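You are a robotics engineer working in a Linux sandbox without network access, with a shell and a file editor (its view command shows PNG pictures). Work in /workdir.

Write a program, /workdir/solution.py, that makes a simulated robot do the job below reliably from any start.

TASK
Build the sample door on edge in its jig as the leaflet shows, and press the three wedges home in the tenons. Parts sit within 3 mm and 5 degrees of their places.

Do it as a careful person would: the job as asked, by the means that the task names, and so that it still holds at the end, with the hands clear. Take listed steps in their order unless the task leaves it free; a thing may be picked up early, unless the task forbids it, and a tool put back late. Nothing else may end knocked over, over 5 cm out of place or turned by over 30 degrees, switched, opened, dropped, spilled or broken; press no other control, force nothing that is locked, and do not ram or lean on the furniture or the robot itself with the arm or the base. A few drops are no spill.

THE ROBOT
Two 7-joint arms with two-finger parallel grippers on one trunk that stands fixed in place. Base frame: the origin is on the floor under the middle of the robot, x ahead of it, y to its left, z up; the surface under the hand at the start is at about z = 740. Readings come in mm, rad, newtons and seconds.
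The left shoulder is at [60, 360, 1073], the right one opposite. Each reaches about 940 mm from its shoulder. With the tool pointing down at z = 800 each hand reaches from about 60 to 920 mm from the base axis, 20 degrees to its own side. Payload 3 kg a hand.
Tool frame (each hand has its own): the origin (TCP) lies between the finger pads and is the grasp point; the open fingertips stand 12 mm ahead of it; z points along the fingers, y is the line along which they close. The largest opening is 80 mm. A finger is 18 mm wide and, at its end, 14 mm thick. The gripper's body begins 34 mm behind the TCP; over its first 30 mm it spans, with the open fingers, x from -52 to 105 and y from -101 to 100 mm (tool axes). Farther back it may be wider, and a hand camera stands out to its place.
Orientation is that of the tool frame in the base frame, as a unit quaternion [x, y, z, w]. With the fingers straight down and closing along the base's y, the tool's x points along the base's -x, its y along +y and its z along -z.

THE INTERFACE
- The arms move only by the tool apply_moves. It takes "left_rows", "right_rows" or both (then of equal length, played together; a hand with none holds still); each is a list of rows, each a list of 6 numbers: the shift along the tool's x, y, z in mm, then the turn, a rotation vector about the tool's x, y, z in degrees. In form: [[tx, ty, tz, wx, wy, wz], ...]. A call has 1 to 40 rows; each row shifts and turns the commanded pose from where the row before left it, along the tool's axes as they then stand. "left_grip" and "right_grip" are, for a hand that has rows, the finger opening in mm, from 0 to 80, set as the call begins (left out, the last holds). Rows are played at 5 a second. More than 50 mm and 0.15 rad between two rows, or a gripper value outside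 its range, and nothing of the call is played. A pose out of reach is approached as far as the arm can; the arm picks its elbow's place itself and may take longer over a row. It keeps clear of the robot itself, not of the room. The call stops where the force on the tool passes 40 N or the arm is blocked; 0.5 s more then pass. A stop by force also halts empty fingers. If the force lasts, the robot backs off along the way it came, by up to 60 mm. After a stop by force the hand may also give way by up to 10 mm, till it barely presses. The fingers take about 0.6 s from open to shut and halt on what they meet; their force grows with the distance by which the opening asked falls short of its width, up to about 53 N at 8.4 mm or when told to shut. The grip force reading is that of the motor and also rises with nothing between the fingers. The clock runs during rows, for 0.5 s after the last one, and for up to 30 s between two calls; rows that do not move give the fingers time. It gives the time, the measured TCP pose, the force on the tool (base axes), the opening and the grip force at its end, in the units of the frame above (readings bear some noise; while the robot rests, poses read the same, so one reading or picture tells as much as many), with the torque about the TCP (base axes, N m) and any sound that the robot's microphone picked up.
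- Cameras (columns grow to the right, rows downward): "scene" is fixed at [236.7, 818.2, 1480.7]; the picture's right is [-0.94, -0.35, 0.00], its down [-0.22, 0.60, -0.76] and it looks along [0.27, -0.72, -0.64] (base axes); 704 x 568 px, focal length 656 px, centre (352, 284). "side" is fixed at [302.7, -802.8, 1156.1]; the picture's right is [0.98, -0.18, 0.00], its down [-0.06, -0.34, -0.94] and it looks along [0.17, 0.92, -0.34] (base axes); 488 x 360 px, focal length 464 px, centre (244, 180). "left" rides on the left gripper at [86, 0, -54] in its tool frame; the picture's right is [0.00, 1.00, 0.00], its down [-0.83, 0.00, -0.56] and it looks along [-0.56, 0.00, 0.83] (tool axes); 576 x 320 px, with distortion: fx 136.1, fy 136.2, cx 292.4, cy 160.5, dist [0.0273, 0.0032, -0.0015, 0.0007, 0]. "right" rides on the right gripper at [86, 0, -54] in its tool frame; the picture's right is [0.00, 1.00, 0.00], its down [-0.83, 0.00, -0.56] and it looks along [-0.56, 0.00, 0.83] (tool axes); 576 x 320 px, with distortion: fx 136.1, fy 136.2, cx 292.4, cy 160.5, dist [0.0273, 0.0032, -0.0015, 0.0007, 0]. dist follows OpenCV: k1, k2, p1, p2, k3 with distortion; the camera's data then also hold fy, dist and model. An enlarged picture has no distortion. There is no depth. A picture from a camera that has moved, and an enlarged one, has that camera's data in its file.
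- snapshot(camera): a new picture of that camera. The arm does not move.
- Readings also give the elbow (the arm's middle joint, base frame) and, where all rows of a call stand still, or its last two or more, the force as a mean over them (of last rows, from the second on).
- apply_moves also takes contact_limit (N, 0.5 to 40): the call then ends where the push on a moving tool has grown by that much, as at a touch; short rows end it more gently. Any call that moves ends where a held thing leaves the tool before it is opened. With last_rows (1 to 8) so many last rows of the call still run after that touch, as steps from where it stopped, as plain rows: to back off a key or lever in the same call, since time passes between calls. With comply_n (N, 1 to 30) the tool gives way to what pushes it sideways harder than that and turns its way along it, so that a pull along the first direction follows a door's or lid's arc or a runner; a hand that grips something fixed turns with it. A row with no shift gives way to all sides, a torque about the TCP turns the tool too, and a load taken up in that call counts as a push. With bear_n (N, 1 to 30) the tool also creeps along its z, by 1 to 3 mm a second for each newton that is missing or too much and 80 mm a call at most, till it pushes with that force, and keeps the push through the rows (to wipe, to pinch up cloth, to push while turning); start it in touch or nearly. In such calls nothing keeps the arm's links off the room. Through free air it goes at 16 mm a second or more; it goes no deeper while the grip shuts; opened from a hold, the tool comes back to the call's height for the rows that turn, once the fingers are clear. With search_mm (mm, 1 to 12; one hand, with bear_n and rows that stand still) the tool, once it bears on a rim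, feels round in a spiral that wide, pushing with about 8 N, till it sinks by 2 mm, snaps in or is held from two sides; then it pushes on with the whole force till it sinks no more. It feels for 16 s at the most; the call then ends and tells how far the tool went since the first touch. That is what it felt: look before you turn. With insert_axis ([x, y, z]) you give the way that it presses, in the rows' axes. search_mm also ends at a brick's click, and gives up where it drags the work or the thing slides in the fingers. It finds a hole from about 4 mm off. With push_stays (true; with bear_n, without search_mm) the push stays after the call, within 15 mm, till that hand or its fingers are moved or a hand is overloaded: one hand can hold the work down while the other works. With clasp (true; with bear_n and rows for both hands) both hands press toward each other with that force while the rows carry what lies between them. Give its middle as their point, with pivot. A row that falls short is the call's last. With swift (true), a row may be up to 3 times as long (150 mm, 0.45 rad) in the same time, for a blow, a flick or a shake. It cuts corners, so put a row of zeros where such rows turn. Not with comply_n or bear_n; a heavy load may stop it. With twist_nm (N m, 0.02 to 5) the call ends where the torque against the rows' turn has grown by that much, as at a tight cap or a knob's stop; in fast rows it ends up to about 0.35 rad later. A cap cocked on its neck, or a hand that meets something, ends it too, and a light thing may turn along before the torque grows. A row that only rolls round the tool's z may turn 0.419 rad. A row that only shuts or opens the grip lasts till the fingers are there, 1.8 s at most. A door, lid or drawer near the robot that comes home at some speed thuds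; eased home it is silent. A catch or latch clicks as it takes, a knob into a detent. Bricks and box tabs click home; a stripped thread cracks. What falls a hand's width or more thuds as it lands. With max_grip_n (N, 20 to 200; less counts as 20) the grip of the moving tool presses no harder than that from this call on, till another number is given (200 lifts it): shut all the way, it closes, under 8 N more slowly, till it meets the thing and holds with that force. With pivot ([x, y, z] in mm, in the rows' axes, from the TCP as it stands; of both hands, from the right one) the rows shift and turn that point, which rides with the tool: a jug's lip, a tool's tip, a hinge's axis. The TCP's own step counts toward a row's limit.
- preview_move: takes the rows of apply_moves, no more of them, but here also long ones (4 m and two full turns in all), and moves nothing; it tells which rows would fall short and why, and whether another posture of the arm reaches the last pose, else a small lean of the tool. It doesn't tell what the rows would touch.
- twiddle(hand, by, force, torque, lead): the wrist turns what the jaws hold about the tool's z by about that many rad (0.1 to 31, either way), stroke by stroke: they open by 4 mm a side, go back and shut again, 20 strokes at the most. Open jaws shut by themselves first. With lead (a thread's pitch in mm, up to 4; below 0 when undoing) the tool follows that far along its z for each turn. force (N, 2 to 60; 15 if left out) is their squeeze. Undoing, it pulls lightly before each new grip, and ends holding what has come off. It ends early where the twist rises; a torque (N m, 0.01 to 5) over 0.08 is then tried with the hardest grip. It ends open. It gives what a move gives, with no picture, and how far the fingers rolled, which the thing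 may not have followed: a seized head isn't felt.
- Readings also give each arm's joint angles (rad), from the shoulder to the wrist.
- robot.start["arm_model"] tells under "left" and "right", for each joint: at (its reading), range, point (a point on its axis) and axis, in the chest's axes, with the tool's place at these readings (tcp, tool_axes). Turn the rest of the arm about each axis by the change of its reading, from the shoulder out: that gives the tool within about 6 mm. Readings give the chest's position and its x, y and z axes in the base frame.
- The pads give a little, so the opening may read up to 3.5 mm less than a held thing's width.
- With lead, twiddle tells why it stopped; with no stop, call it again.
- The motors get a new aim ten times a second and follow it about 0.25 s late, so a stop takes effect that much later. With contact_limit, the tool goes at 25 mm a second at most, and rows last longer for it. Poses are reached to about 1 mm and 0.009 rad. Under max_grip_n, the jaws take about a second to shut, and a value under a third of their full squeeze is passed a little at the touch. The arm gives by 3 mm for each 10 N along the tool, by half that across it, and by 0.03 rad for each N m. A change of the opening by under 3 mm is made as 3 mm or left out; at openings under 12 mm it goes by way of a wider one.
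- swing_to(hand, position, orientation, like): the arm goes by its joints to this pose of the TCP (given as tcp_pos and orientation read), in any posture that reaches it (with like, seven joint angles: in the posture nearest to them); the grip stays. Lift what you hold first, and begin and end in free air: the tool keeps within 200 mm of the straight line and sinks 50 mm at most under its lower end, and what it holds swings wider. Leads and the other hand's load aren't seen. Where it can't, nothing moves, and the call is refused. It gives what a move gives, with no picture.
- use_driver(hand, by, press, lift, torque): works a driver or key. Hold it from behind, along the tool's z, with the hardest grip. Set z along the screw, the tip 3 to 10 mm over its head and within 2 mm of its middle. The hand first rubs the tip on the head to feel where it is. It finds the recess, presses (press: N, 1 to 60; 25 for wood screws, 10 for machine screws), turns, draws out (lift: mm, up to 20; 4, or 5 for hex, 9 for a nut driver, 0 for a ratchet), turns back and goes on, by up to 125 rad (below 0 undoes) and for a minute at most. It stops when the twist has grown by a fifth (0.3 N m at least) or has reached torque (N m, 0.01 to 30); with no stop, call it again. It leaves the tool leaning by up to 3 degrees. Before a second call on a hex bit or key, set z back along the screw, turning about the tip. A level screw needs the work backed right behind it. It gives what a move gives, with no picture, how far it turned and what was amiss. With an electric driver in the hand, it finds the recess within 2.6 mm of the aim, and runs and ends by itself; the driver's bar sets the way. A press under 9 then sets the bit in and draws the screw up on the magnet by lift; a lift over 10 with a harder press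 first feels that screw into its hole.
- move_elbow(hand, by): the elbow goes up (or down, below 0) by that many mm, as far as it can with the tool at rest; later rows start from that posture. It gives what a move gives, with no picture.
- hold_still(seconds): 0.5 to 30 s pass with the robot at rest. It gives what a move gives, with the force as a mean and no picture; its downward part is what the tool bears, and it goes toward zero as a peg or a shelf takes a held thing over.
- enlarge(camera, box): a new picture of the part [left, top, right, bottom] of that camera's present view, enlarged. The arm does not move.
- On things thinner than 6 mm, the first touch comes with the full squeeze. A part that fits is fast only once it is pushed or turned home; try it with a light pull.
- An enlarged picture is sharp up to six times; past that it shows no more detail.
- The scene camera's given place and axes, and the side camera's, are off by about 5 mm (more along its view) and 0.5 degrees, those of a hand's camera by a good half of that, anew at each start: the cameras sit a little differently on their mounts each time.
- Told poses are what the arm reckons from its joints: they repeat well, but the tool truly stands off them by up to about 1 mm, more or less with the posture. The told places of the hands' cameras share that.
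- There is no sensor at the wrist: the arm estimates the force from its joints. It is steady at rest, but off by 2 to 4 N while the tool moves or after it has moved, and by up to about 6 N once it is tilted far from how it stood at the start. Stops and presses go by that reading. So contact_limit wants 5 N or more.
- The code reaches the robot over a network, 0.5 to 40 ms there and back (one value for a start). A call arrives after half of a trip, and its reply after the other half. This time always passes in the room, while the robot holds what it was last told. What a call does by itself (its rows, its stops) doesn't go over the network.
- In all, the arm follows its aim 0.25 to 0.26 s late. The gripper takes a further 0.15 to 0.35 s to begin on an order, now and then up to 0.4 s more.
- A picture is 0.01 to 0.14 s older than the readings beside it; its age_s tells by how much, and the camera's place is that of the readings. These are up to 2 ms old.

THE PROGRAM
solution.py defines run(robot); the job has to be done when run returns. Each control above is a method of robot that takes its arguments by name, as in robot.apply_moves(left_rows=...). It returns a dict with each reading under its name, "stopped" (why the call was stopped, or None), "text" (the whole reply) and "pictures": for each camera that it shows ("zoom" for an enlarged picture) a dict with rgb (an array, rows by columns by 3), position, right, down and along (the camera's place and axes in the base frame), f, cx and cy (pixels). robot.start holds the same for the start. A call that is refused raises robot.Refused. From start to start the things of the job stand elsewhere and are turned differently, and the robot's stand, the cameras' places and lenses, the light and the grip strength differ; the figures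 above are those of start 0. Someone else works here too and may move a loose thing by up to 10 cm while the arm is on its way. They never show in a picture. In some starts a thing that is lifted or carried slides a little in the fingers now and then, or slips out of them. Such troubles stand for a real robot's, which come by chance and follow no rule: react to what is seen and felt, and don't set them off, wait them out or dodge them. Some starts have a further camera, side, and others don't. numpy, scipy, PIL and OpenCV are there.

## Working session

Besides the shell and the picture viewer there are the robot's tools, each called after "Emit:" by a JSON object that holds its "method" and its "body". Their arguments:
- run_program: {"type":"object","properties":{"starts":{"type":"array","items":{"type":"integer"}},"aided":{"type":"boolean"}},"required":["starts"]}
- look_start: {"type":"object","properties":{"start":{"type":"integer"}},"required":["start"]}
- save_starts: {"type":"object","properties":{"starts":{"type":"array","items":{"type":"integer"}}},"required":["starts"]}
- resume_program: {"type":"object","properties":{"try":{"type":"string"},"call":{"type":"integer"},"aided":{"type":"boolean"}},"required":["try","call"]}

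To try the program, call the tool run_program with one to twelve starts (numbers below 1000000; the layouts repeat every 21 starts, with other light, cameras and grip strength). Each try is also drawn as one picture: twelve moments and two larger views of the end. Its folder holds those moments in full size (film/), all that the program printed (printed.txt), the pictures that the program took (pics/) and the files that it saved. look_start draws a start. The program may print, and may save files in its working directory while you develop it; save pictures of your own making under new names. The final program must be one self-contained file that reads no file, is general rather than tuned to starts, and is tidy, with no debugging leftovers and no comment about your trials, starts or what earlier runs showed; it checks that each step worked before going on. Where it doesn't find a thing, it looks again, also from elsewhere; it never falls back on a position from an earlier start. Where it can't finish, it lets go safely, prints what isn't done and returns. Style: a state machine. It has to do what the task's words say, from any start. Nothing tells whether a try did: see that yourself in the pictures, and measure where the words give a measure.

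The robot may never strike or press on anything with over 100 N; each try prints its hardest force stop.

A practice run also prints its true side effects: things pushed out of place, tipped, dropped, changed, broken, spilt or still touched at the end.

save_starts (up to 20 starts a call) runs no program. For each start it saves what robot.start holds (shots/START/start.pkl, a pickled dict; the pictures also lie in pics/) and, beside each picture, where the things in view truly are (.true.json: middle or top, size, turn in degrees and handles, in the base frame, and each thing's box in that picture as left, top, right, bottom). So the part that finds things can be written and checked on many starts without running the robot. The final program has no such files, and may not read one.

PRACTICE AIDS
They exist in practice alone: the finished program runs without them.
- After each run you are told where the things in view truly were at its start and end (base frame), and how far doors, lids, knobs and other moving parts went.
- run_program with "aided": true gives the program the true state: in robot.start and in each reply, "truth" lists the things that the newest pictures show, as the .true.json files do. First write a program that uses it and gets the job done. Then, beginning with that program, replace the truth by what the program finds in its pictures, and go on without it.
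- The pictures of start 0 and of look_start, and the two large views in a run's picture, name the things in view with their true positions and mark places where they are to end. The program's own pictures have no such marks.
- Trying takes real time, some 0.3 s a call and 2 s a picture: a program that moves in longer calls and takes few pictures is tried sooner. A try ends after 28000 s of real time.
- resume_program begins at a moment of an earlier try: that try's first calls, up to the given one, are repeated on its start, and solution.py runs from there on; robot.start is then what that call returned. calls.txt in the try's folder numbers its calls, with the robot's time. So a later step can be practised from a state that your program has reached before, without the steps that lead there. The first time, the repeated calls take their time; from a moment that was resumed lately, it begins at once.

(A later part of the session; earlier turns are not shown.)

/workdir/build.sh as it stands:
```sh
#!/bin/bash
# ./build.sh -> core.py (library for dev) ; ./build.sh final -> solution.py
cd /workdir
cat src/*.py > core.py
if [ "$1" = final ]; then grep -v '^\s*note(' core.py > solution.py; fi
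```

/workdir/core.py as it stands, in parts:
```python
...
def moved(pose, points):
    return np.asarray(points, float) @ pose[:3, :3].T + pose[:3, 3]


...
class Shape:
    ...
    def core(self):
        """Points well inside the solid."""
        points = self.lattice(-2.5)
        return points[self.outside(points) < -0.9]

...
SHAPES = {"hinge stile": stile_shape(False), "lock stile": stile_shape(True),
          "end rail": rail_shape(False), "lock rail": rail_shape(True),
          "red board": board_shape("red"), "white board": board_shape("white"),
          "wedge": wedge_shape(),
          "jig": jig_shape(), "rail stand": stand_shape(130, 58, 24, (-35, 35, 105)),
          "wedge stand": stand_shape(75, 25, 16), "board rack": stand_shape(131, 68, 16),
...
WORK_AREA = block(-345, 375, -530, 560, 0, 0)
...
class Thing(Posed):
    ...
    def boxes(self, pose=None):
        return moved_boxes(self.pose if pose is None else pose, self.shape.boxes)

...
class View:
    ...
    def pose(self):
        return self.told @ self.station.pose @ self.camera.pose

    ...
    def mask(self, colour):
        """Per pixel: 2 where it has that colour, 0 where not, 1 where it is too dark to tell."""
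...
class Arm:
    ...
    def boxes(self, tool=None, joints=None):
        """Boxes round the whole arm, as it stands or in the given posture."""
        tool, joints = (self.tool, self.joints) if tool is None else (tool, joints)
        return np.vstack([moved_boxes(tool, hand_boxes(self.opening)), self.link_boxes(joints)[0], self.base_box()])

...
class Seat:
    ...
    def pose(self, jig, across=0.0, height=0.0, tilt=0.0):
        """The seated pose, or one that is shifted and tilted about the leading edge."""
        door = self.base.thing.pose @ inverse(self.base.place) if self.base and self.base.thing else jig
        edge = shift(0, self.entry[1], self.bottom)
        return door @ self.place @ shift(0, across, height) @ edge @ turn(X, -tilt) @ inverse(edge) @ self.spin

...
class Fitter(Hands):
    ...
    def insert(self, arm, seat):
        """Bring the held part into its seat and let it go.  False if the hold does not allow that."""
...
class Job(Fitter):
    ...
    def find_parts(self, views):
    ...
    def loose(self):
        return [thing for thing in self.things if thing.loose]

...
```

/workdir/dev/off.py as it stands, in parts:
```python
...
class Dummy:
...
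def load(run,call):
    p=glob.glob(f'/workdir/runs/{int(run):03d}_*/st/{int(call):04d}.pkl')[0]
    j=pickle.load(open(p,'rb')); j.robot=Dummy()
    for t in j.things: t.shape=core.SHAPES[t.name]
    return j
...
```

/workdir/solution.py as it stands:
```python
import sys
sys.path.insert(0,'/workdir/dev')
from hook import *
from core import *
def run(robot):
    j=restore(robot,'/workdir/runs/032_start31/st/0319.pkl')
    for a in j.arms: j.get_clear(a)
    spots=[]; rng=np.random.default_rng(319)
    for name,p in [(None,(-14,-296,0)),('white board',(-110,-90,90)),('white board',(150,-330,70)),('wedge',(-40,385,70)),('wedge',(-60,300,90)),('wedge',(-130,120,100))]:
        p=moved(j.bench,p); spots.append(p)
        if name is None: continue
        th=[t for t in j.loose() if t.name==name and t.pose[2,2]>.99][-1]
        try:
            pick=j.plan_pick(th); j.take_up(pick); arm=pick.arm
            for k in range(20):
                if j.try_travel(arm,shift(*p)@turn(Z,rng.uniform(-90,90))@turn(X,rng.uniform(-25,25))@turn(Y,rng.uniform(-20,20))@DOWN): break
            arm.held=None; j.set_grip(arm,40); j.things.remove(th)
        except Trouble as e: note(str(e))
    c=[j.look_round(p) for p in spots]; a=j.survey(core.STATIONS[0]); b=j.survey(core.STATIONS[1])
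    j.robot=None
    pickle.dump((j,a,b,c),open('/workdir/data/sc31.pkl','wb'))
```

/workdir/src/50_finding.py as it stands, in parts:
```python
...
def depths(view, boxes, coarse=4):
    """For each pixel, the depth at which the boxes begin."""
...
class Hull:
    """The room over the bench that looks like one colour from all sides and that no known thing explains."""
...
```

```bash
cd /workdir && cat src/80_door*; cat dev/mk.sh dev/ed.py; ls dev data runs | head -150
```

```text
# ---------------------------------------------------------------- fitting the parts into the door

STILE_TOP = JIG_FLOOR + 2 * STILE_HALF
TENON_TOP = STILE_TOP - SHOULDER_LOW + RAIL_HALF
DOOR_TOP = STILE_TOP - SHOULDER_LOW + SHOULDER_HIGH + 2 * STILE_HALF

# A part goes in tilted, so that one long edge of it dips under the rim, and is slid against the far
# wall before it is set upright.  Height of the rim over the bench, half width at that edge, tilt
# (degrees), where the edge starts and ends across the door, how deep it dips.
ENTRIES = {"hinge stile": (26.0, 11.0, 8.0, -2.5, 1.2, 3.3), "rail": (STILE_TOP, 4.5, 15.0, -2.3, 2.0, 2.5),
           "board": (TENON_TOP, 4.5, 0.0, 0.0, 0.0, 2.0), "lock stile": (TENON_TOP, SLOT, 20.0, 3.5, -2.0, 2.2),
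           "wedge": (DOOR_TOP, 4.3, 15.0, -0.6, 1.6, 1.6)}


class Seat:
    """A place in the door, in the jig's frame, and the thing that sits there."""

    def __init__(self, name, x, z, base=None, turned=False):
        self.name, self.base = name, base
        self.fill(None)
        self.place, self.spin = shift(x, 0, z), turn(Z, 180 * turned)
        self.entry = ENTRIES.get(name) or ENTRIES[family(name)]
        self.bottom = SHAPES[name].low[2]
        self.depth = self.entry[0] - z - self.bottom
        self.play = 0.7 if name == "hinge stile" else 1.3      # step along the door between attempts

    def fill(self, thing):
        self.thing, self.snapped, self.checks, self.settled = thing, False, 0, False

    def takes(self, thing):
        return thing.name == self.name if thing.sure else family(thing.name) == family(self.name)

    def pose(self, jig, across=0.0, height=0.0, tilt=0.0):
        """The seated pose, or one that is shifted and tilted about the leading edge."""
        door = self.base.thing.pose @ inverse(self.base.place) if self.base and self.base.thing else jig
        edge = shift(0, self.entry[1], self.bottom)
        return door @ self.place @ shift(0, across, height) @ edge @ turn(X, -tilt) @ inverse(edge) @ self.spin

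    def rise(self, jig, pose):
        """How far the higher end of a thing in that pose is above its place."""
        ends = np.outer((-1, 1), SHAPES[self.name].high * X)
        return (moved(pose, ends) - moved(self.pose(jig), ends))[:, 2].max()

    def hover(self, jig):
        """Over the rim; a stile waits to one side, where it does not hide the door from the camera."""
        return self.pose(jig, 30 if family(self.name) == "stile" else self.entry[3], self.depth + 12, self.entry[2])

    def way_in(self, jig):
        _, _, tilt, start, end, dip = self.entry
        steps = [(start, -12, tilt), (start, -4, tilt), (start, dip, tilt), (start, dip, tilt)]
        if tilt:
            steps += [((start + end) / 2, dip, tilt), (end, dip, tilt), (end, dip + 0.4, tilt)]
            steps += [(end, dip + 0.4 + 2 * t, tilt * (1 - t)) for t in np.linspace(0, 1, 7)[1:]]
            steps += [(end, dip + 3.5, 0), (0, dip + 3.5, 0)]
        poses = [self.pose(jig, across, self.depth - depth, angle) for across, depth, angle in steps]
        return self.end_first(poses) if self.name == "hinge stile" else poses

    def end_first(self, poses):
        """The way in with one end dipping first and sliding against its wall, for a pocket that has no lead-in."""
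        end = shift(SHAPES[self.name].high[0], 0, self.bottom)
        stages = [(0, -2.5, 1.3), (1, -2.5, 1.3), (2, -2.5, 1.3), (2, -2.5, 1.3), (2, 1.6, 1.3), (2, 1.6, 1.3), (2, 1.6, 0.6)]
        stages += [(k, 1.6 if k < 4 else 0.5, 0) for k in range(2, len(poses))]
        return [poses[k] @ shift(along) @ end @ turn(Y, pitch) @ inverse(end) for k, along, pitch in stages]


def leaflet_steps():
    """The seats, step by step as the leaflet shows them."""
    hinge = Seat("hinge stile", 0, JIG_FLOOR + STILE_HALF)
    lock, rail = Seat("lock stile", 0, DOOR_TOP - STILE_HALF, hinge), STILE_TOP - SHOULDER_LOW
    rails = [Seat("end rail", -PITCH, rail, hinge), Seat("lock rail", 0, rail, hinge),
             Seat("end rail", PITCH, rail, hinge, True)]
    boards = [[Seat(colour + " board", x, STILE_TOP - GROOVE + BOARD_HALF * (2 * row + 1), hinge)
               for x in (PITCH / 2, -PITCH / 2)] for row, colour in enumerate(("red", "white", "red"))]
    wedges = [Seat("wedge", x, TENON_TOP - FORK_DEPTH + WEDGE_HALF, lock) for x in (0, PITCH, -PITCH)]
    return [[hinge], rails, *boards, [lock], wedges]


class Fitter(Hands):
    def __init__(self, robot):
        super().__init__(robot)
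        self.steps = leaflet_steps()
        self.seats = [seat for step in self.steps for seat in step]

    @property
    def jig(self):
        return self.thing("jig").pose

    def built(self):
        return [seat.thing for seat in self.seats if seat.thing]

    def seat_costs(self, arm, seat, holds, widths):
        """For tool poses in the part's frame: the cost of fitting it so, which way round, and the height to let go at."""
        obstacles, symmetries = self.room_for(arm), SHAPES[seat.name].symmetries
        costs, drops = np.full((2, len(symmetries), len(holds)), np.inf)
        board = family(seat.name) == "board"
        heights, needed = ([135, 110, *range(84, -1, -6)], 3.0) if board else ([24, 12, 0], 0.3)
        for k, symmetry in enumerate(symmetries):
            tools = seat.pose(self.jig) @ symmetry @ holds
            left = np.flatnonzero((tools[:, 2, 2] < -0.45) & (tools[:, 2, 3] > seat.pose(self.jig)[2, 3] - 4)
                                  & ((widths < 20) | (not board)))
            if not len(left):
                continue
            hand, room = hand_boxes(widths[left] + 8), np.full(len(tools), -1.0)
            free = np.min([least_gaps(moved_boxes(pose @ symmetry @ holds[left], hand), obstacles, 5)
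                           for pose in (seat.hover(self.jig), seat.way_in(self.jig)[2])], axis=0) > 0.5
            for height in [h for h in heights if h < seat.depth]:
                gaps = least_gaps(moved_boxes(raised(tools[left[free]], height), hand[free]), obstacles, 5)
                free[free] = gaps > needed
                drops[k, left[free]], room[left[free]] = height, gaps[gaps > needed]
            cost = (3 * (1 + tools[:, 2, 2]) + 3 * np.abs(tools[:, :3, 1] @ self.jig[:3, 0]) + drops[k] / 25
                    + np.maximum(4 - room, 0) / 4)
            cost[drops[k] > (85 if board else 0)] = np.inf
            costs[k] = arm.reach_costs(raised(tools, np.minimum(drops[k], 100)), cost, obstacles)
        best, each = costs.argmin(0), np.arange(len(holds))
        return costs[best, each], best, drops[best, each]

    def seat_grasps(self, arm, name, seats):
        """The square grasps that let the arm fit the part into one of the seats, with all their costs."""
        grasps = grasps_of(name)
        costs = grasps.costs + np.min([self.seat_costs(arm, seat, grasps.holds, grasps.widths)[0] for seat in seats], axis=0)
        if family(name) == "rail":
            costs += 1.5 * (grasps.widths > 10)
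        return grasps[np.isfinite(costs)], costs[np.isfinite(costs)]

    def line_up(self, arm, seat):
        """Look at the held part and the door together.  Returns the arm's error there."""
        references, kind = [self.thing("jig"), *self.built()], family(seat.name)
        rim = moved(seat.pose(self.jig), (0, 0, seat.depth + seat.bottom))
        views = self.close_look(arm, [arm.held, *references], rim, 150 if kind == "stile" else 100, 0.25, 4)
        error = self.arm_error(views, references)
        if kind == "rail":
            views += self.close_look(arm, [arm.held], arm.tool[:3, 3], 50, 0.3, 1)
        self.measure_grip(arm, views)
        note(f"line_up {seat.name} {seat.place[0, 3]} {arm.name} error {to_twist(inverse(arm.tool) @ error @ arm.tool) * [1, 1, 1, 57, 57, 57]}", views=views, things=references)
        return error

    def snap_heard(self):
        return "snap" in self.sounds or "click" in self.sounds

    def enter(self, seat, thing):
        """Take the thing to be in its seat until a look shows otherwise."""
        seat.fill(thing)
        seat.snapped, thing.pose, thing.loose = self.snap_heard(), seat.pose(self.jig), False

    def sink(self, arm, seat, goal, drop):
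        """Lower the part that has entered its seat, and press a wedge.  True if it goes deep enough."""
        self.straight(arm, raised(goal, 0 if drop else -6), 5, contact_limit=18)
        note(f"  lowered drop {drop} at {to_twist(inverse(goal) @ arm.tool) * [1, 1, 1, 57, 57, 57]} force {arm.force}")
        short = arm.tool[2, 3] - goal[2, 3]
        if seat.name != "wedge":
            return short < 6
        if short < 10 and not self.snap_heard():
            self.follow(arm, [arm.tool] * 10, bear_n=30, insert_axis=(-arm.tool[2, :3]).tolist())
            note(f"  pressed at {to_twist(inverse(goal) @ arm.tool) * [1, 1, 1, 57, 57, 57]} force {arm.force}")
        return short < 10 or self.snap_heard()

    def insert(self, arm, seat):
        """Bring the held part into its seat and let it go.  False if the hold does not allow that."""
        thing, self.sounds = arm.held, ""
        self.park(self.other(arm))
        for attempt, along in enumerate((0.0, 0.0, 0.0, 1.0, -1.0, 2.0, -2.0)):
            costs, which, drops = self.seat_costs(arm, seat, inverse(arm.grip)[None], np.array([arm.opening]))
            if not np.isfinite(costs[0]):
                return False
            symmetry, hover = thing.shape.symmetries[which[0]], seat.hover(self.jig)
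            if attempt == 0 or apart(thing.pose, hover @ symmetry)[1] > 45:
                self.travel(arm, raised(hover, 35) @ symmetry @ inverse(arm.grip))
            self.straight(arm, hover @ symmetry @ inverse(arm.grip))
            before = arm.grip
            error = offset(self.line_up(arm, seat), self.jig[:3, 0] * along * seat.play)
            if max(apart(before, arm.grip)) > 4:
                continue
            hold = symmetry @ inverse(arm.grip)
            way = [error @ pose @ hold for pose in seat.way_in(self.jig)]
            stopped = self.follow(arm, between(arm.tool, way[0], 12, 3) + way[1:])
            note(f"  entered {attempt} {stopped} at {to_twist(inverse(way[-1] @ inverse(hold) @ inverse(symmetry)) @ arm.tool @ inverse(hold) @ inverse(symmetry)) * [1, 1, 1, 57, 57, 57]} force {arm.force}")
            if not stopped and self.sink(arm, seat, error @ seat.pose(self.jig, 0, drops[0]) @ hold, drops[0]):
                self.enter(seat, thing)
                self.let_go(arm)
                return True
            if self.straight(arm, raised(arm.tool, way[0][2, 3] - arm.tool[2, 3]), 6):
                raise Trouble(f"the {thing.name} is stuck")
        raise Trouble(f"the {thing.name} does not go in")

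    def press_down(self, seat, pose):
        """Push the seat's thing, which is in that pose, down with the shut fingertips; a stile at its higher end."""
        shape, self.sounds = seat.thing.shape, ""
        spots = moved(pose, [(x, 0, shape.high[2]) for x in ((-95, 95) if family(seat.name) == "stile" else (0,))])
        tools = np.array([frame(self.jig[:3, :3], spots[spots[:, 2].argmax()]) @ turn(Z, yaw) @ DOWN @ turn(Y, tilt)
                          @ shift(9 * np.sign(tilt), 0, -12) for yaw in range(0, 360, 90) for tilt in (0, -15, 15)])
        options = []
        for arm in self.arms:
            room = self.room_for(arm, [seat.thing])
            costs = np.where(arm.gaps(raised(tools, -4), room, 0) > 1.5, 40 * (1 + tools[:, 2, 2]), np.inf)
            options += [(cost, arm, tool, room) for cost, tool in zip(arm.reach_costs(tools, costs, room), tools)]
        cost, arm, tool, room = min(options, key=first)
        if np.isfinite(cost):
            above = raised(tool, self.jig[2, 3] + max(TENON_TOP + 55, tool[2, 3] - self.jig[2, 3] + 25) - tool[2, 3])
            way = np.array(between(raised(tool, 6), raised(tool, -seat.rise(self.jig, pose) - 14), 1.5, 1))
            self.park(self.other(arm))
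            self.set_grip(arm, 0)
            self.travel(arm, above)
            if not self.straight(arm, way[0], 10):
                self.follow(arm, way[arm.gaps(way, room) > 0.5], contact_limit=36 if seat.name == "wedge" else 20)
            note(f"  press {seat.name} {arm.name} at {to_twist(inverse(tool) @ arm.tool) * [1, 1, 1, 57, 57, 57]} force {arm.force}")
            seat.snapped |= self.snap_heard()
            self.straight(arm, above, 12)

    def inspect(self, views, seat):
        """Whether the seat's thing is there (None if it is hidden), and its pose.  A new one may sit high."""
        thing, nominal, others = seat.thing, seat.pose(self.jig), self.all_but(seat.thing)
        value, pose = 1.0, nominal
        if not seat.settled:
            fits = [look_for(views, thing, [raised(nominal, height)], others, SEATED)
                    for height in np.arange(0, seat.depth, 4)]
            value, pose = max(fits, key=lambda pair: pair[0] - min(apart(pair[1], nominal)[0], 8) / 150)
            pose = pose if value > 0.25 else nominal
        share, count = coloured_share(views, Thing(thing.name, thing.shape, pose), others)
        note(f"{'check' if seat.settled and share > 0.7 else 'seen'} {seat.name} {seat.place[0, 3]} q {value:.2f} colour {share:.2f} {count} off {to_twist(inverse(nominal) @ pose) * [1, 1, 1, 57, 57, 57]}")
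        return None if count < 5 else bool(share > 0.45 and value > 0.25), pose

    def view_door(self, arm, seat):
        """Pictures of the door's face from the robot's side that show the thing in this seat."""
        things = [self.thing("jig"), *self.built()]
        wanted = moved(seat.pose(self.jig), seat.thing.shape.lattice(0))
        middle = (wanted.mean(0) + np.mean([thing.pose[:3, 3] for thing in things], axis=0)) / 2
        eyes = [(middle + self.jig[:3, :3] @ (x * arm.side, y, z), abs(x) / 40 + abs(y - z - 10) / 70)
                for x in (0, 50, 110) for y, z in ((240, 160), (210, 200), (170, 240), (120, 280))]
        if not self.aim(arm, middle, eyes, wanted):
            return []
        views = self.close_look(arm, things, middle, 230, 0.45, 4)
        fit(views, things[:2], station_priors(views), self.things, (3.0, 1.2))
        note("view_door", views=views, things=things)
        return views
#!/bin/bash
# dev/mk.sh 'stop expr' [run call] : writes a dev stub into solution.py
cd /workdir; ./build.sh
if [ -n "$2" ]; then P=$(ls -d /workdir/runs/$2_*)/st/$(printf %04d $3).pkl; J="restore(robot,'$P')"; else J="core.Job(Spy(robot))"; fi
cat > solution.py <<F
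import sys
sys.path.insert(0,'/workdir/dev')
from hook import *
def run(robot):
    STOP[0]=lambda j: $1
    j=$J
    $4
    go(j)
F
def sub(path, old, new, count=1):
    s=open(path).read()
    assert s.count(old)>=1, (path, old[:60])
    assert count!=1 or s.count(old)==1, ('many',path,old[:60])
    open(path,'w').write(s.replace(old,new))
def span(path, start, end, new):
    """replace from start up to (not including) end"""
    s=open(path).read()
    assert s.count(start)==1,(path,start,s.count(start))
    a=s.index(start); b=s.index(end,a+len(start)) if end else len(s)
    open(path,'w').write(s[:a]+new+s[b:])
G,M,V,A,F,R,C,H,D,J=['/workdir/src/'+n+'.py' for n in '10_geometry 20_models 30_vision 40_arm 50_finding 55_grasps 60_cell 70_hands 80_door 90_job'.split()]
data:
d0.pkl
d1.pkl
d11.pkl
d12.pkl
d13.pkl
d14.pkl
d15.pkl
d17.pkl
d19.pkl
d2.pkl
d3.pkl
d4.pkl
d8.pkl
grips.pkl
j0.pkl
j12.pkl
lb30a.pkl
lw24.pkl
s0.pkl
s1.pkl
s11.pkl
s12.pkl
s13.pkl
s14.pkl
s15.pkl
s17.pkl
s19.pkl
s2.pkl
s3.pkl
s4.pkl
s8.pkl
sc31.pkl

dev:
D.json
__pycache__
cling.py
colors.py
dims.py
dims2.py
dump.sh
dv.py
ed.py
fake.py
gripset.py
hook.py
lg.sh
mk.sh
mont.py
mount.py
off.py
ortho.py
pmodels.py
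scatter.sh
state.pkl
t1.py
t10.py
t11.py
t2.py
t3.py
t4.py
t5.py
t6.py
t7.py
t7r.py
t8.py
t9.py
tgrip.py
xlib.py

runs:
002_start3
003_start0
004_start0
005_start0
006_start0
007_start1
007_start8
008_start0
008_start11
008_start12
008_start13
008_start14
008_start15
008_start17
008_start19
008_start2
008_start3
008_start4
009_start12
010_start12
011_start12
012_start12
013_start12
014_start12
015_start12
016_start12
017_start12
018_start0
018_start13
018_start5
019_start0
020_start0
021_start0
022_start0
023_start0
023_start4
023_start5
024_start0
025_start0
026_start0
027_start0
028_start0
029_start22
029_start23
029_start24
029_start27
030_start24
031_start33
032_start28
032_start30
032_start31
033_start30
034_start31
```

```bash
cd /workdir && cat dev/off.py dev/t7r.py dev/tgrip.py dev/hook.py dev/lg.sh
```

```text
# offline access to pickled jobs
import sys,glob,pickle,time
sys.path.insert(0,'/workdir'); sys.dont_write_bytecode=True
import numpy as np, core
from core import *
np.set_printoptions(precision=2,suppress=True,linewidth=200)
core.note=lambda t,**k: print(t)
class Dummy:
    class Refused(Exception): pass
def load(run,call):
    p=glob.glob(f'/workdir/runs/{int(run):03d}_*/st/{int(call):04d}.pkl')[0]
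    j=pickle.load(open(p,'rb')); j.robot=Dummy()
    for t in j.things: t.shape=core.SHAPES[t.name]
    return j
import json,cv2
def pic(run,n):
    d=glob.glob(f'/workdir/runs/{int(run):03d}_*/pics/{int(n):03d}_*.json')[0]
    p=json.load(open(d)); p['rgb']=cv2.imread(d[:-4]+'png')[...,::-1].copy(); return p
def draw(views,things,out='/tmp/a.png',k=2):
    ims=[]
    for v in views:
        im=cv2.resize(v.rgb,None,fx=k,fy=k,interpolation=cv2.INTER_CUBIC)
        for th in things:
            t=Track(v,th,things,1.0)
            if t.count:
                for p,q in zip(v.project(moved(th.pose,t.points))[0],t.support()):
                    cv2.circle(im,tuple(np.rint((p+.5)*k-.5).astype(int).tolist()),1,(0,255,255) if q>.4 else (255,0,255),-1)
        ims.append(im)
    cv2.imwrite(out,np.vstack(ims)[...,::-1])
exec(open('dev/dv.py').read())
sys.path.insert(0,'.'); from core import *
import core; core.note=lambda *a,**k: None
for n in map(int,sys.argv[1:]):
    c,first,views=data(n); t0=time.time(); V=first+views
    for t in c.things: t.shape=SHAPES[t.name]
    lf=c.thing('leaflet'); lf.pose=find_leaflet(first,c.bench)[0]
    pri={t:(t.pose.copy(),np.array([6,6,2,.002,.002,.02])) for t in c.things}
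    pri.update({a.camera:(np.eye(4),MOUNT_ERROR) for a in c.arms}); pri.update(station_priors(V))
    fit(V,c.things,pri,c.things,(9,4,1.5))
    c.bench=c.thing('jig').pose@inverse(FIXTURES['jig'])
    h=Hull(V,'wood',moved(c.bench,WORK_AREA),c.things); print(n,end=':')
    T=truth(n); found=[]
    for names in [('hinge stile','lock stile')]*2+[('lock rail','end rail')]*3:
        th,v=pick_out(h,names,c.things)
        if th is None: print('  none'); continue
        c.things.append(th); found.append(th); h.explain([th],[th])
        tt=min(T,key=lambda t:np.linalg.norm(t['centre']-th.pose[:3,3]))
        print('  ',th.name,round(v,2),'err',np.linalg.norm(tt['centre']-th.pose[:3,3]).round(1),'' if tt['name']==th.name else '!!'+tt['name'],end=';')
    print(round(time.time()-t0,1))
import sys; sys.path.insert(0,'/workdir/dev')
from off import *
rng=np.random.default_rng(1)
g=pickle.load(open('/workdir/data/grips.pkl','rb'))
errs=[];T=[]
for e in g:
    if len(e['pics'])>4: continue
    bl=np.delete(moved_boxes(e['tool'],hand_boxes(e['opening']-1.5)),[11,12],0)
    st=Posed()
    views=[View(p,frame(Rotation.from_matrix(np.column_stack([p['right'],p['down'],p['along']])).as_matrix(),p['position']),e['camera'],st,bl) for p in e['pics']]
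    th=Thing(e['name'],SHAPES[e['name']],e['tool']@e['grip']); th.shape.outline
    t=time.time(); v,pose=in_fingers(views,th,e['tool'],[]); t=time.time()-t
    ch=to_twist(inverse(e['tool'])@pose@inverse(e['grip']))*[1,1,1,57,57,57]
    out=f"{e['tag']:12s}{e['name']:12s} {v:.2f} {t:4.1f}s {ch.round(1)}"
    s=rng.uniform([-6,0,-6],[6,8,6]); true=inverse(e['tool'])@pose
    th.pose=e['tool']@inverse(shift(s[0],0,s[1])@turn(Y,s[2]))@true
    t=time.time(); v2,p2=in_fingers(views,th,e['tool'],[]); t=time.time()-t
    err=np.abs(moved(p2,th.shape.corners)-moved(pose,th.shape.corners)).max(); errs.append(err)
    print(out,f'| slid {s.round(0)} {v2:.2f} {t:4.1f}s err {err:.1f}')
print(np.percentile(errs,(50,75,90,100)))
import sys,os,time,pickle,traceback,copy
sys.path.insert(0,'/workdir'); sys.dont_write_bytecode=True
import numpy as np,cv2
np.set_printoptions(precision=2,suppress=True,linewidth=200)
import core
LOG=open('log.txt','w'); T0=time.time(); NOW=[0,0]; PICS=[0]
os.makedirs('ov',exist_ok=True); os.makedirs('st',exist_ok=True)
STOP=[None]; SPY=[None]
class Halt(BaseException): pass
def draw(views,things):
    ims=[]
    for v in views:
        im=v.rgb.copy()
        for th in things:
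            t=core.Track(v,th,things,1.0)
            if t.count:
                uv=v.project(core.moved(th.pose,t.points))[0]
                for p,q in zip(uv,t.support()):
                    x,y=np.rint(p).astype(int); im[max(y-1,0):y+1,max(x-1,0):x+1]=(0,255,255) if q>.4 else (255,0,255)
        ims.append(im)
    if not ims: return
    w=max(i.shape[1] for i in ims);h=max(i.shape[0] for i in ims)
    ims=[np.pad(i,((0,h-i.shape[0]),(0,w-i.shape[1]),(0,0))) for i in ims]
    if len(ims)>1 and len(ims)%2: ims.append(ims[0]*0)
    im=np.vstack([np.hstack(ims[i:i+2]) for i in range(0,len(ims),2)])
    PICS[0]+=1; cv2.imwrite(f'ov/{PICS[0]:03d}.jpg',im[...,::-1],[1,90]); return f'ov/{PICS[0]:03d}'
QUIET=open('quiet.txt','w')
def note(text,views=None,things=(),job=None,quiet=False,trouble=None):
    if trouble is not None and not isinstance(trouble,core.Trouble): text+='\n'+traceback.format_exc()
    if quiet: return print(NOW[1],text,file=QUIET,flush=True)
    if views: text+=' #'+str(draw(views,things))
    print(f'[{NOW[1]} {NOW[0]:.0f}s r{time.time()-T0:.0f} c{time.process_time():.0f}]',text,file=LOG,flush=True)
    if text.startswith('view_door') and SPY[0].truth:
        print('      truth:','; '.join(f"{t['name']} {t['centre']} z {t['foot_top_z']} yaw {t['yaw']} tilt {t['tilt']}" for t in SPY[0].truth if abs(t['centre'][0]-things[0].pose[0,3])<15 and abs(t['centre'][1]-things[0].pose[1,3])<170).replace('.0',''),file=LOG,flush=True)
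    if job is not None:
        r=job.robot; job.robot=None
        p=f'st/{NOW[1]:04d}.pkl'
        pickle.dump(job,open(p if not os.path.exists(p) else p[:-4]+job.state+'.pkl','wb')); job.robot=r
        if STOP[0] and STOP[0](job): raise Halt()
core.note=note
class Spy:
    def __init__(s,r): s.r=r; s.start=r.start; s.Refused=r.Refused; s.truth=r.start.get('truth'); SPY[0]=s
    def __getattr__(s,k):
        def f(**kw):
            try: rep=getattr(s.r,k)(**kw)
            except s.Refused as e:
                note(f'   > REFUSED {k} {e}'); raise
            NOW[1]+=1
            if 'time_s' in rep: NOW[0]=rep['time_s']
            if rep.get('truth'): s.truth=rep['truth']
            extra=[l for l in rep['text'].split('\n') if not l.startswith(('time_s','left_','right_','chest')) and 'joints allow' not in l]
            extra=[l for l in extra if not l.startswith('stops so far')]
            if k not in('enlarge','preview_move') and (extra or rep['stopped']): note(f"   > {k} {' '.join(extra)[:200]} |{rep.get('heard')}")
            return rep
        return f
def restore(robot,path):
    job=pickle.load(open(path,'rb')); job.robot=Spy(robot); job.sounds=''
    NOW[1]=int(os.path.basename(path)[:4])
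    for t in job.things: t.shape=core.SHAPES[t.name]
    for s in job.seats:
        n=core.Seat(s.name,s.place[0,3],s.place[2,3]); s.entry,s.depth,s.play=n.entry,n.depth,n.play
    return job
def go(job):
    try: job.run()
    except Halt: note('halt')
    except Exception: note(traceback.format_exc()); traceback.print_exc()
def inject(plan,seed=0):
    """dev only: drop one part of each listed family somewhere on a carry"""
    rng=np.random.default_rng(seed+int(abs(SPY[0].start['left_tcp_pos'][0])*10)); plan=[[f,int(rng.integers({'board':5,'wedge':3,'rail':5,'stile':2}[f]))] for f in plan]
    follow,travel=core.Cell.follow,core.Cell.try_travel; armed=[False]
    def try_travel(s,arm,tool):
        if arm.held:
            for p in plan:
                if p[0]==core.family(arm.held.name):
                    p[1]-=1; armed[0]|=p[1]==-1
        return travel(s,arm,tool)
    def f(s,arm,poses,**o):
        if armed[0] and arm.held and len(poses)>3:
            armed[0]=False; k=max(1,int(rng.random()**1.5*len(poses))); follow(s,arm,poses[:k]); th,arm.held=arm.held,None
            note(f'INJECT drop {th.name} at {th.pose[:3,3]}'); s.set_grip(arm,min(80,arm.opening+14)); s.set_grip(arm,0)
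            raise core.Lost(f'the {th.name} has left the fingers')
        return follow(s,arm,poses,**o)
    core.Cell.follow,core.Cell.try_travel=f,try_travel
#!/bin/bash
# dev/lg.sh RUN START [from call] [to call] : short log
d=$(ls -d /workdir/runs/$(printf %03d $1)_start$2); 
grep -v "N |None$\|\] check\|==\|truth\|view_door\|meet cost\|slot \|step \|deliver " $d/log.txt | sed 's/ [0-9]*s r[0-9]* c[0-9]*\]/]/; s/  */ /g; s/\[ /[/g; s/ \]/]/g; s/ after (0, 0, 0)//; s/; the commanded pose.*//; s/#ov\//#/; s/stops so far: [0-9]*, the hardest at [0-9]* N//' | awk -v a=${3:-0} -v b=${4:-99999} '{n=substr($1,2)+0; if(n>=a&&n<=b)print}' | cut -c1-220
```

```bash
cd /workdir && cat > dev/tfind.py <<'E'
import sys; sys.path.insert(0,'/workdir/dev')
from off import *
import copy
which=sys.argv[1]; combos=sys.argv[2:]
for combo in combos:
    d=pickle.load(open(f'/workdir/data/{which}.pkl','rb')); j=d[0]; j.robot=Dummy()
    for t in j.things: t.shape=SHAPES[t.name]
    sets={'A':d[1],'B':d[2]}
    if len(d)>3:
        c=d[3]
        if isinstance(c[0],list): sets.update({str(i):v for i,v in enumerate(c)})
        else: sets['0']=c
    V=sum((sets[k] for k in combo),[])
    print('=====',which,combo,len(V)); t0=time.time()
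    core.note=lambda t,quiet=False,**k: None if quiet or t.startswith(('check','seen')) else print('  ',t)
    j.find_parts(V)
    print([(t.name,t.pose[:3,3].round().tolist()) for t in j.loose() if t.shape.colour!='wood'],round(time.time()-t0))
E
./build.sh; OMP_NUM_THREADS=1 python dev/tfind.py sc31 A AB
```

```text
===== sc31 A 24
   slot red board 0.91
   slot red board 0.95
   slot white board 0.94
   slot red board 0.65
   slot white board 0.09
   slot white board 0.11
   slot wedge 0.95
   slot wedge 0.11
   slot wedge 0.22
   found lock stile 0.66 [ 345.84 -110.2   757.76] [-0.    0.01  1.  ]
   found white board 0.43 [ 431.19 -147.28  745.29] [-0.02 -1.    0.03]
   found wedge 0.04 [ 233.51 -400.13  751.29] [0.09 0.95 0.3 ]
   missing ['wedge', 'wedge']
[('red board', [349.0, -380.0, 767.0]), ('red board', [394.0, -381.0, 767.0]), ('white board', [438.0, -381.0, 767.0]), ('red board', [482.0, -382.0, 766.0]), ('wedge', [419.0, 325.0, 763.0]), ('white board', [431.0, -147.0, 745.0])] 11
===== sc31 AB 48
   slot red board 0.94
   slot red board 0.97
   slot white board 0.96
   slot red board 0.51
   slot white board 0.10
   slot white board 0.11
   slot wedge 0.96
   slot wedge 0.04
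   slot wedge 0.11
   found lock stile 0.66 [ 346.21 -110.09  757.86] [0. 0. 1.]
   found white board 0.25 [ 242.66 -408.78  760.38] [ 0.02 -0.08 -1.  ]
   found wedge 0.57 [480.93 329.06 760.45] [-0.1  -0.99 -0.01]
   found wedge 0.58 [394.16  32.37 744.1 ] [-0.99  0.01  0.15]
   missing ['white board']
[('red board', [350.0, -380.0, 767.0]), ('red board', [394.0, -380.0, 767.0]), ('white board', [438.0, -381.0, 767.0]), ('red board', [482.0, -382.0, 766.0]), ('wedge', [418.0, 325.0, 763.0]), ('wedge', [481.0, 329.0, 760.0]), ('wedge', [394.0, 32.0, 744.0])] 19
```

```bash
cd /workdir && OMP_NUM_THREADS=1 python dev/tfind.py lb30a A AB A0; cat dev/scatter.sh
```

```text
===== lb30a A 24
   slot red board 0.89
   slot red board 0.78
   slot white board 0.83
   slot white board 0.00
   slot white board 0.27
   slot white board 0.39
   slot wedge 0.97
   slot wedge 0.96
   slot wedge 0.98
   found lock stile 0.66 [297.69 -84.09 759.06] [-0.  0.  1.]
   found white board 0.05 [823.97 460.18 783.67] [ 0.72 -0.43  0.54]
   missing ['white board']
[('red board', [351.0, -330.0, 768.0]), ('red board', [395.0, -330.0, 768.0]), ('white board', [439.0, -330.0, 768.0]), ('wedge', [418.0, 376.0, 763.0]), ('wedge', [466.0, 376.0, 763.0]), ('wedge', [514.0, 376.0, 763.0])] 7
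===== lb30a AB 48
   slot red board 0.91
   slot red board 0.84
   slot white board 0.86
   slot white board 0.00
   slot white board 0.30
   slot white board 0.42
   slot wedge 0.96
   slot wedge 0.95
   slot wedge 0.98
   found lock stile 0.61 [297.64 -84.1  759.15] [0. 0. 1.]
   found white board 0.49 [ 557.48 -309.13  761.48] [ 0.   -1.   -0.02]
   missing []
[('red board', [350.0, -330.0, 768.0]), ('red board', [394.0, -330.0, 768.0]), ('white board', [438.0, -331.0, 767.0]), ('wedge', [418.0, 376.0, 764.0]), ('wedge', [466.0, 376.0, 763.0]), ('wedge', [514.0, 376.0, 764.0]), ('white board', [557.0, -309.0, 761.0])] 14
===== lb30a A0 36
   slot red board 0.89
   slot red board 0.80
   slot white board 0.77
   slot white board 0.00
   slot white board 0.18
   slot white board 0.54
   slot wedge 0.97
   slot wedge 0.96
   slot wedge 0.98
   found lock stile 0.66 [297.69 -84.09 759.06] [-0.  0.  1.]
   missing []
[('red board', [351.0, -330.0, 768.0]), ('red board', [395.0, -329.0, 768.0]), ('white board', [438.0, -331.0, 769.0]), ('white board', [570.0, -331.0, 766.0]), ('wedge', [418.0, 376.0, 763.0]), ('wedge', [466.0, 376.0, 763.0]), ('wedge', [514.0, 376.0, 763.0])] 5
#!/bin/bash
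# dev/scatter.sh RUNDIR CALL NAME "[(name,(x,y,z) bench-local),..]" : drops parts, pickles (job, A, B, [close views..])
cd /workdir; ./build.sh; cat > solution.py <<G
import sys
sys.path.insert(0,'/workdir/dev')
from hook import *
from core import *
def run(robot):
    j=restore(robot,'/workdir/runs/$1/st/$(printf %04d $2).pkl')
    for a in j.arms: j.get_clear(a)
    spots=[]; rng=np.random.default_rng($2)
    for name,p in $4:
        p=moved(j.bench,p); spots.append(p)
        if name is None: continue
        th=[t for t in j.loose() if t.name==name and t.pose[2,2]>.99][-1]
        try:
            pick=j.plan_pick(th); j.take_up(pick); arm=pick.arm
            for k in range(20):
                if j.try_travel(arm,shift(*p)@turn(Z,rng.uniform(-90,90))@turn(X,rng.uniform(-25,25))@turn(Y,rng.uniform(-20,20))@DOWN): break
            arm.held=None; j.set_grip(arm,40); j.things.remove(th)
        except Trouble as e: note(str(e))
    c=[j.look_round(p) for p in spots]; a=j.survey(core.STATIONS[0]); b=j.survey(core.STATIONS[1])
    j.robot=None
    pickle.dump((j,a,b,c),open('/workdir/data/$3.pkl','wb'))
G
```

```bash
cd /workdir && cat > /tmp/w.py <<'E'
import sys; sys.path.insert(0,'/workdir/dev')
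from off import *
d=pickle.load(open(f'/workdir/data/sc31.pkl','rb')); j=d[0]
for t in j.things: t.shape=SHAPES[t.name]
V=d[1]+d[2]
ims=[]
for v in V[::3]:
    m=v.mask('white'); im=v.rgb.copy(); o=im.copy(); o[m==2]=(255,0,255); 
    fr=depths(v,np.vstack([v.blockers]+[t.boxes() for t in j.things if not t.loose]))
    o[(m==2)&(fr<5000)]=(0,0,255)
    ims.append(cv2.resize(o,None,fx=.7,fy=.7))
im=np.vstack([np.hstack(ims[i:i+4]) for i in range(0,16,4)])
cv2.imwrite('/tmp/a.png',im[...,::-1])
known=[t for t in j.things if not t.loose]
h=Hull(V,'white',moved(j.bench,WORK_AREA),known)
f=np.zeros(h.solid.shape); f[h.cells]=h.fresh
top=(f>0.4).sum(0); hi=((f>0.4)*np.arange(len(f))[:,None,None]).max(0)
cv2.imwrite('/tmp/b.png',cv2.resize(np.hstack([np.clip(top*20,0,255),np.clip(hi*5,0,255)]).astype(np.uint8),None,fx=3,fy=3,interpolation=0)); print(h.low,f.shape)
E
OMP_NUM_THREADS=1 python /tmp/w.py
```

```text
[ 159.14 -611.91  740.42] (52, 313, 207)
```

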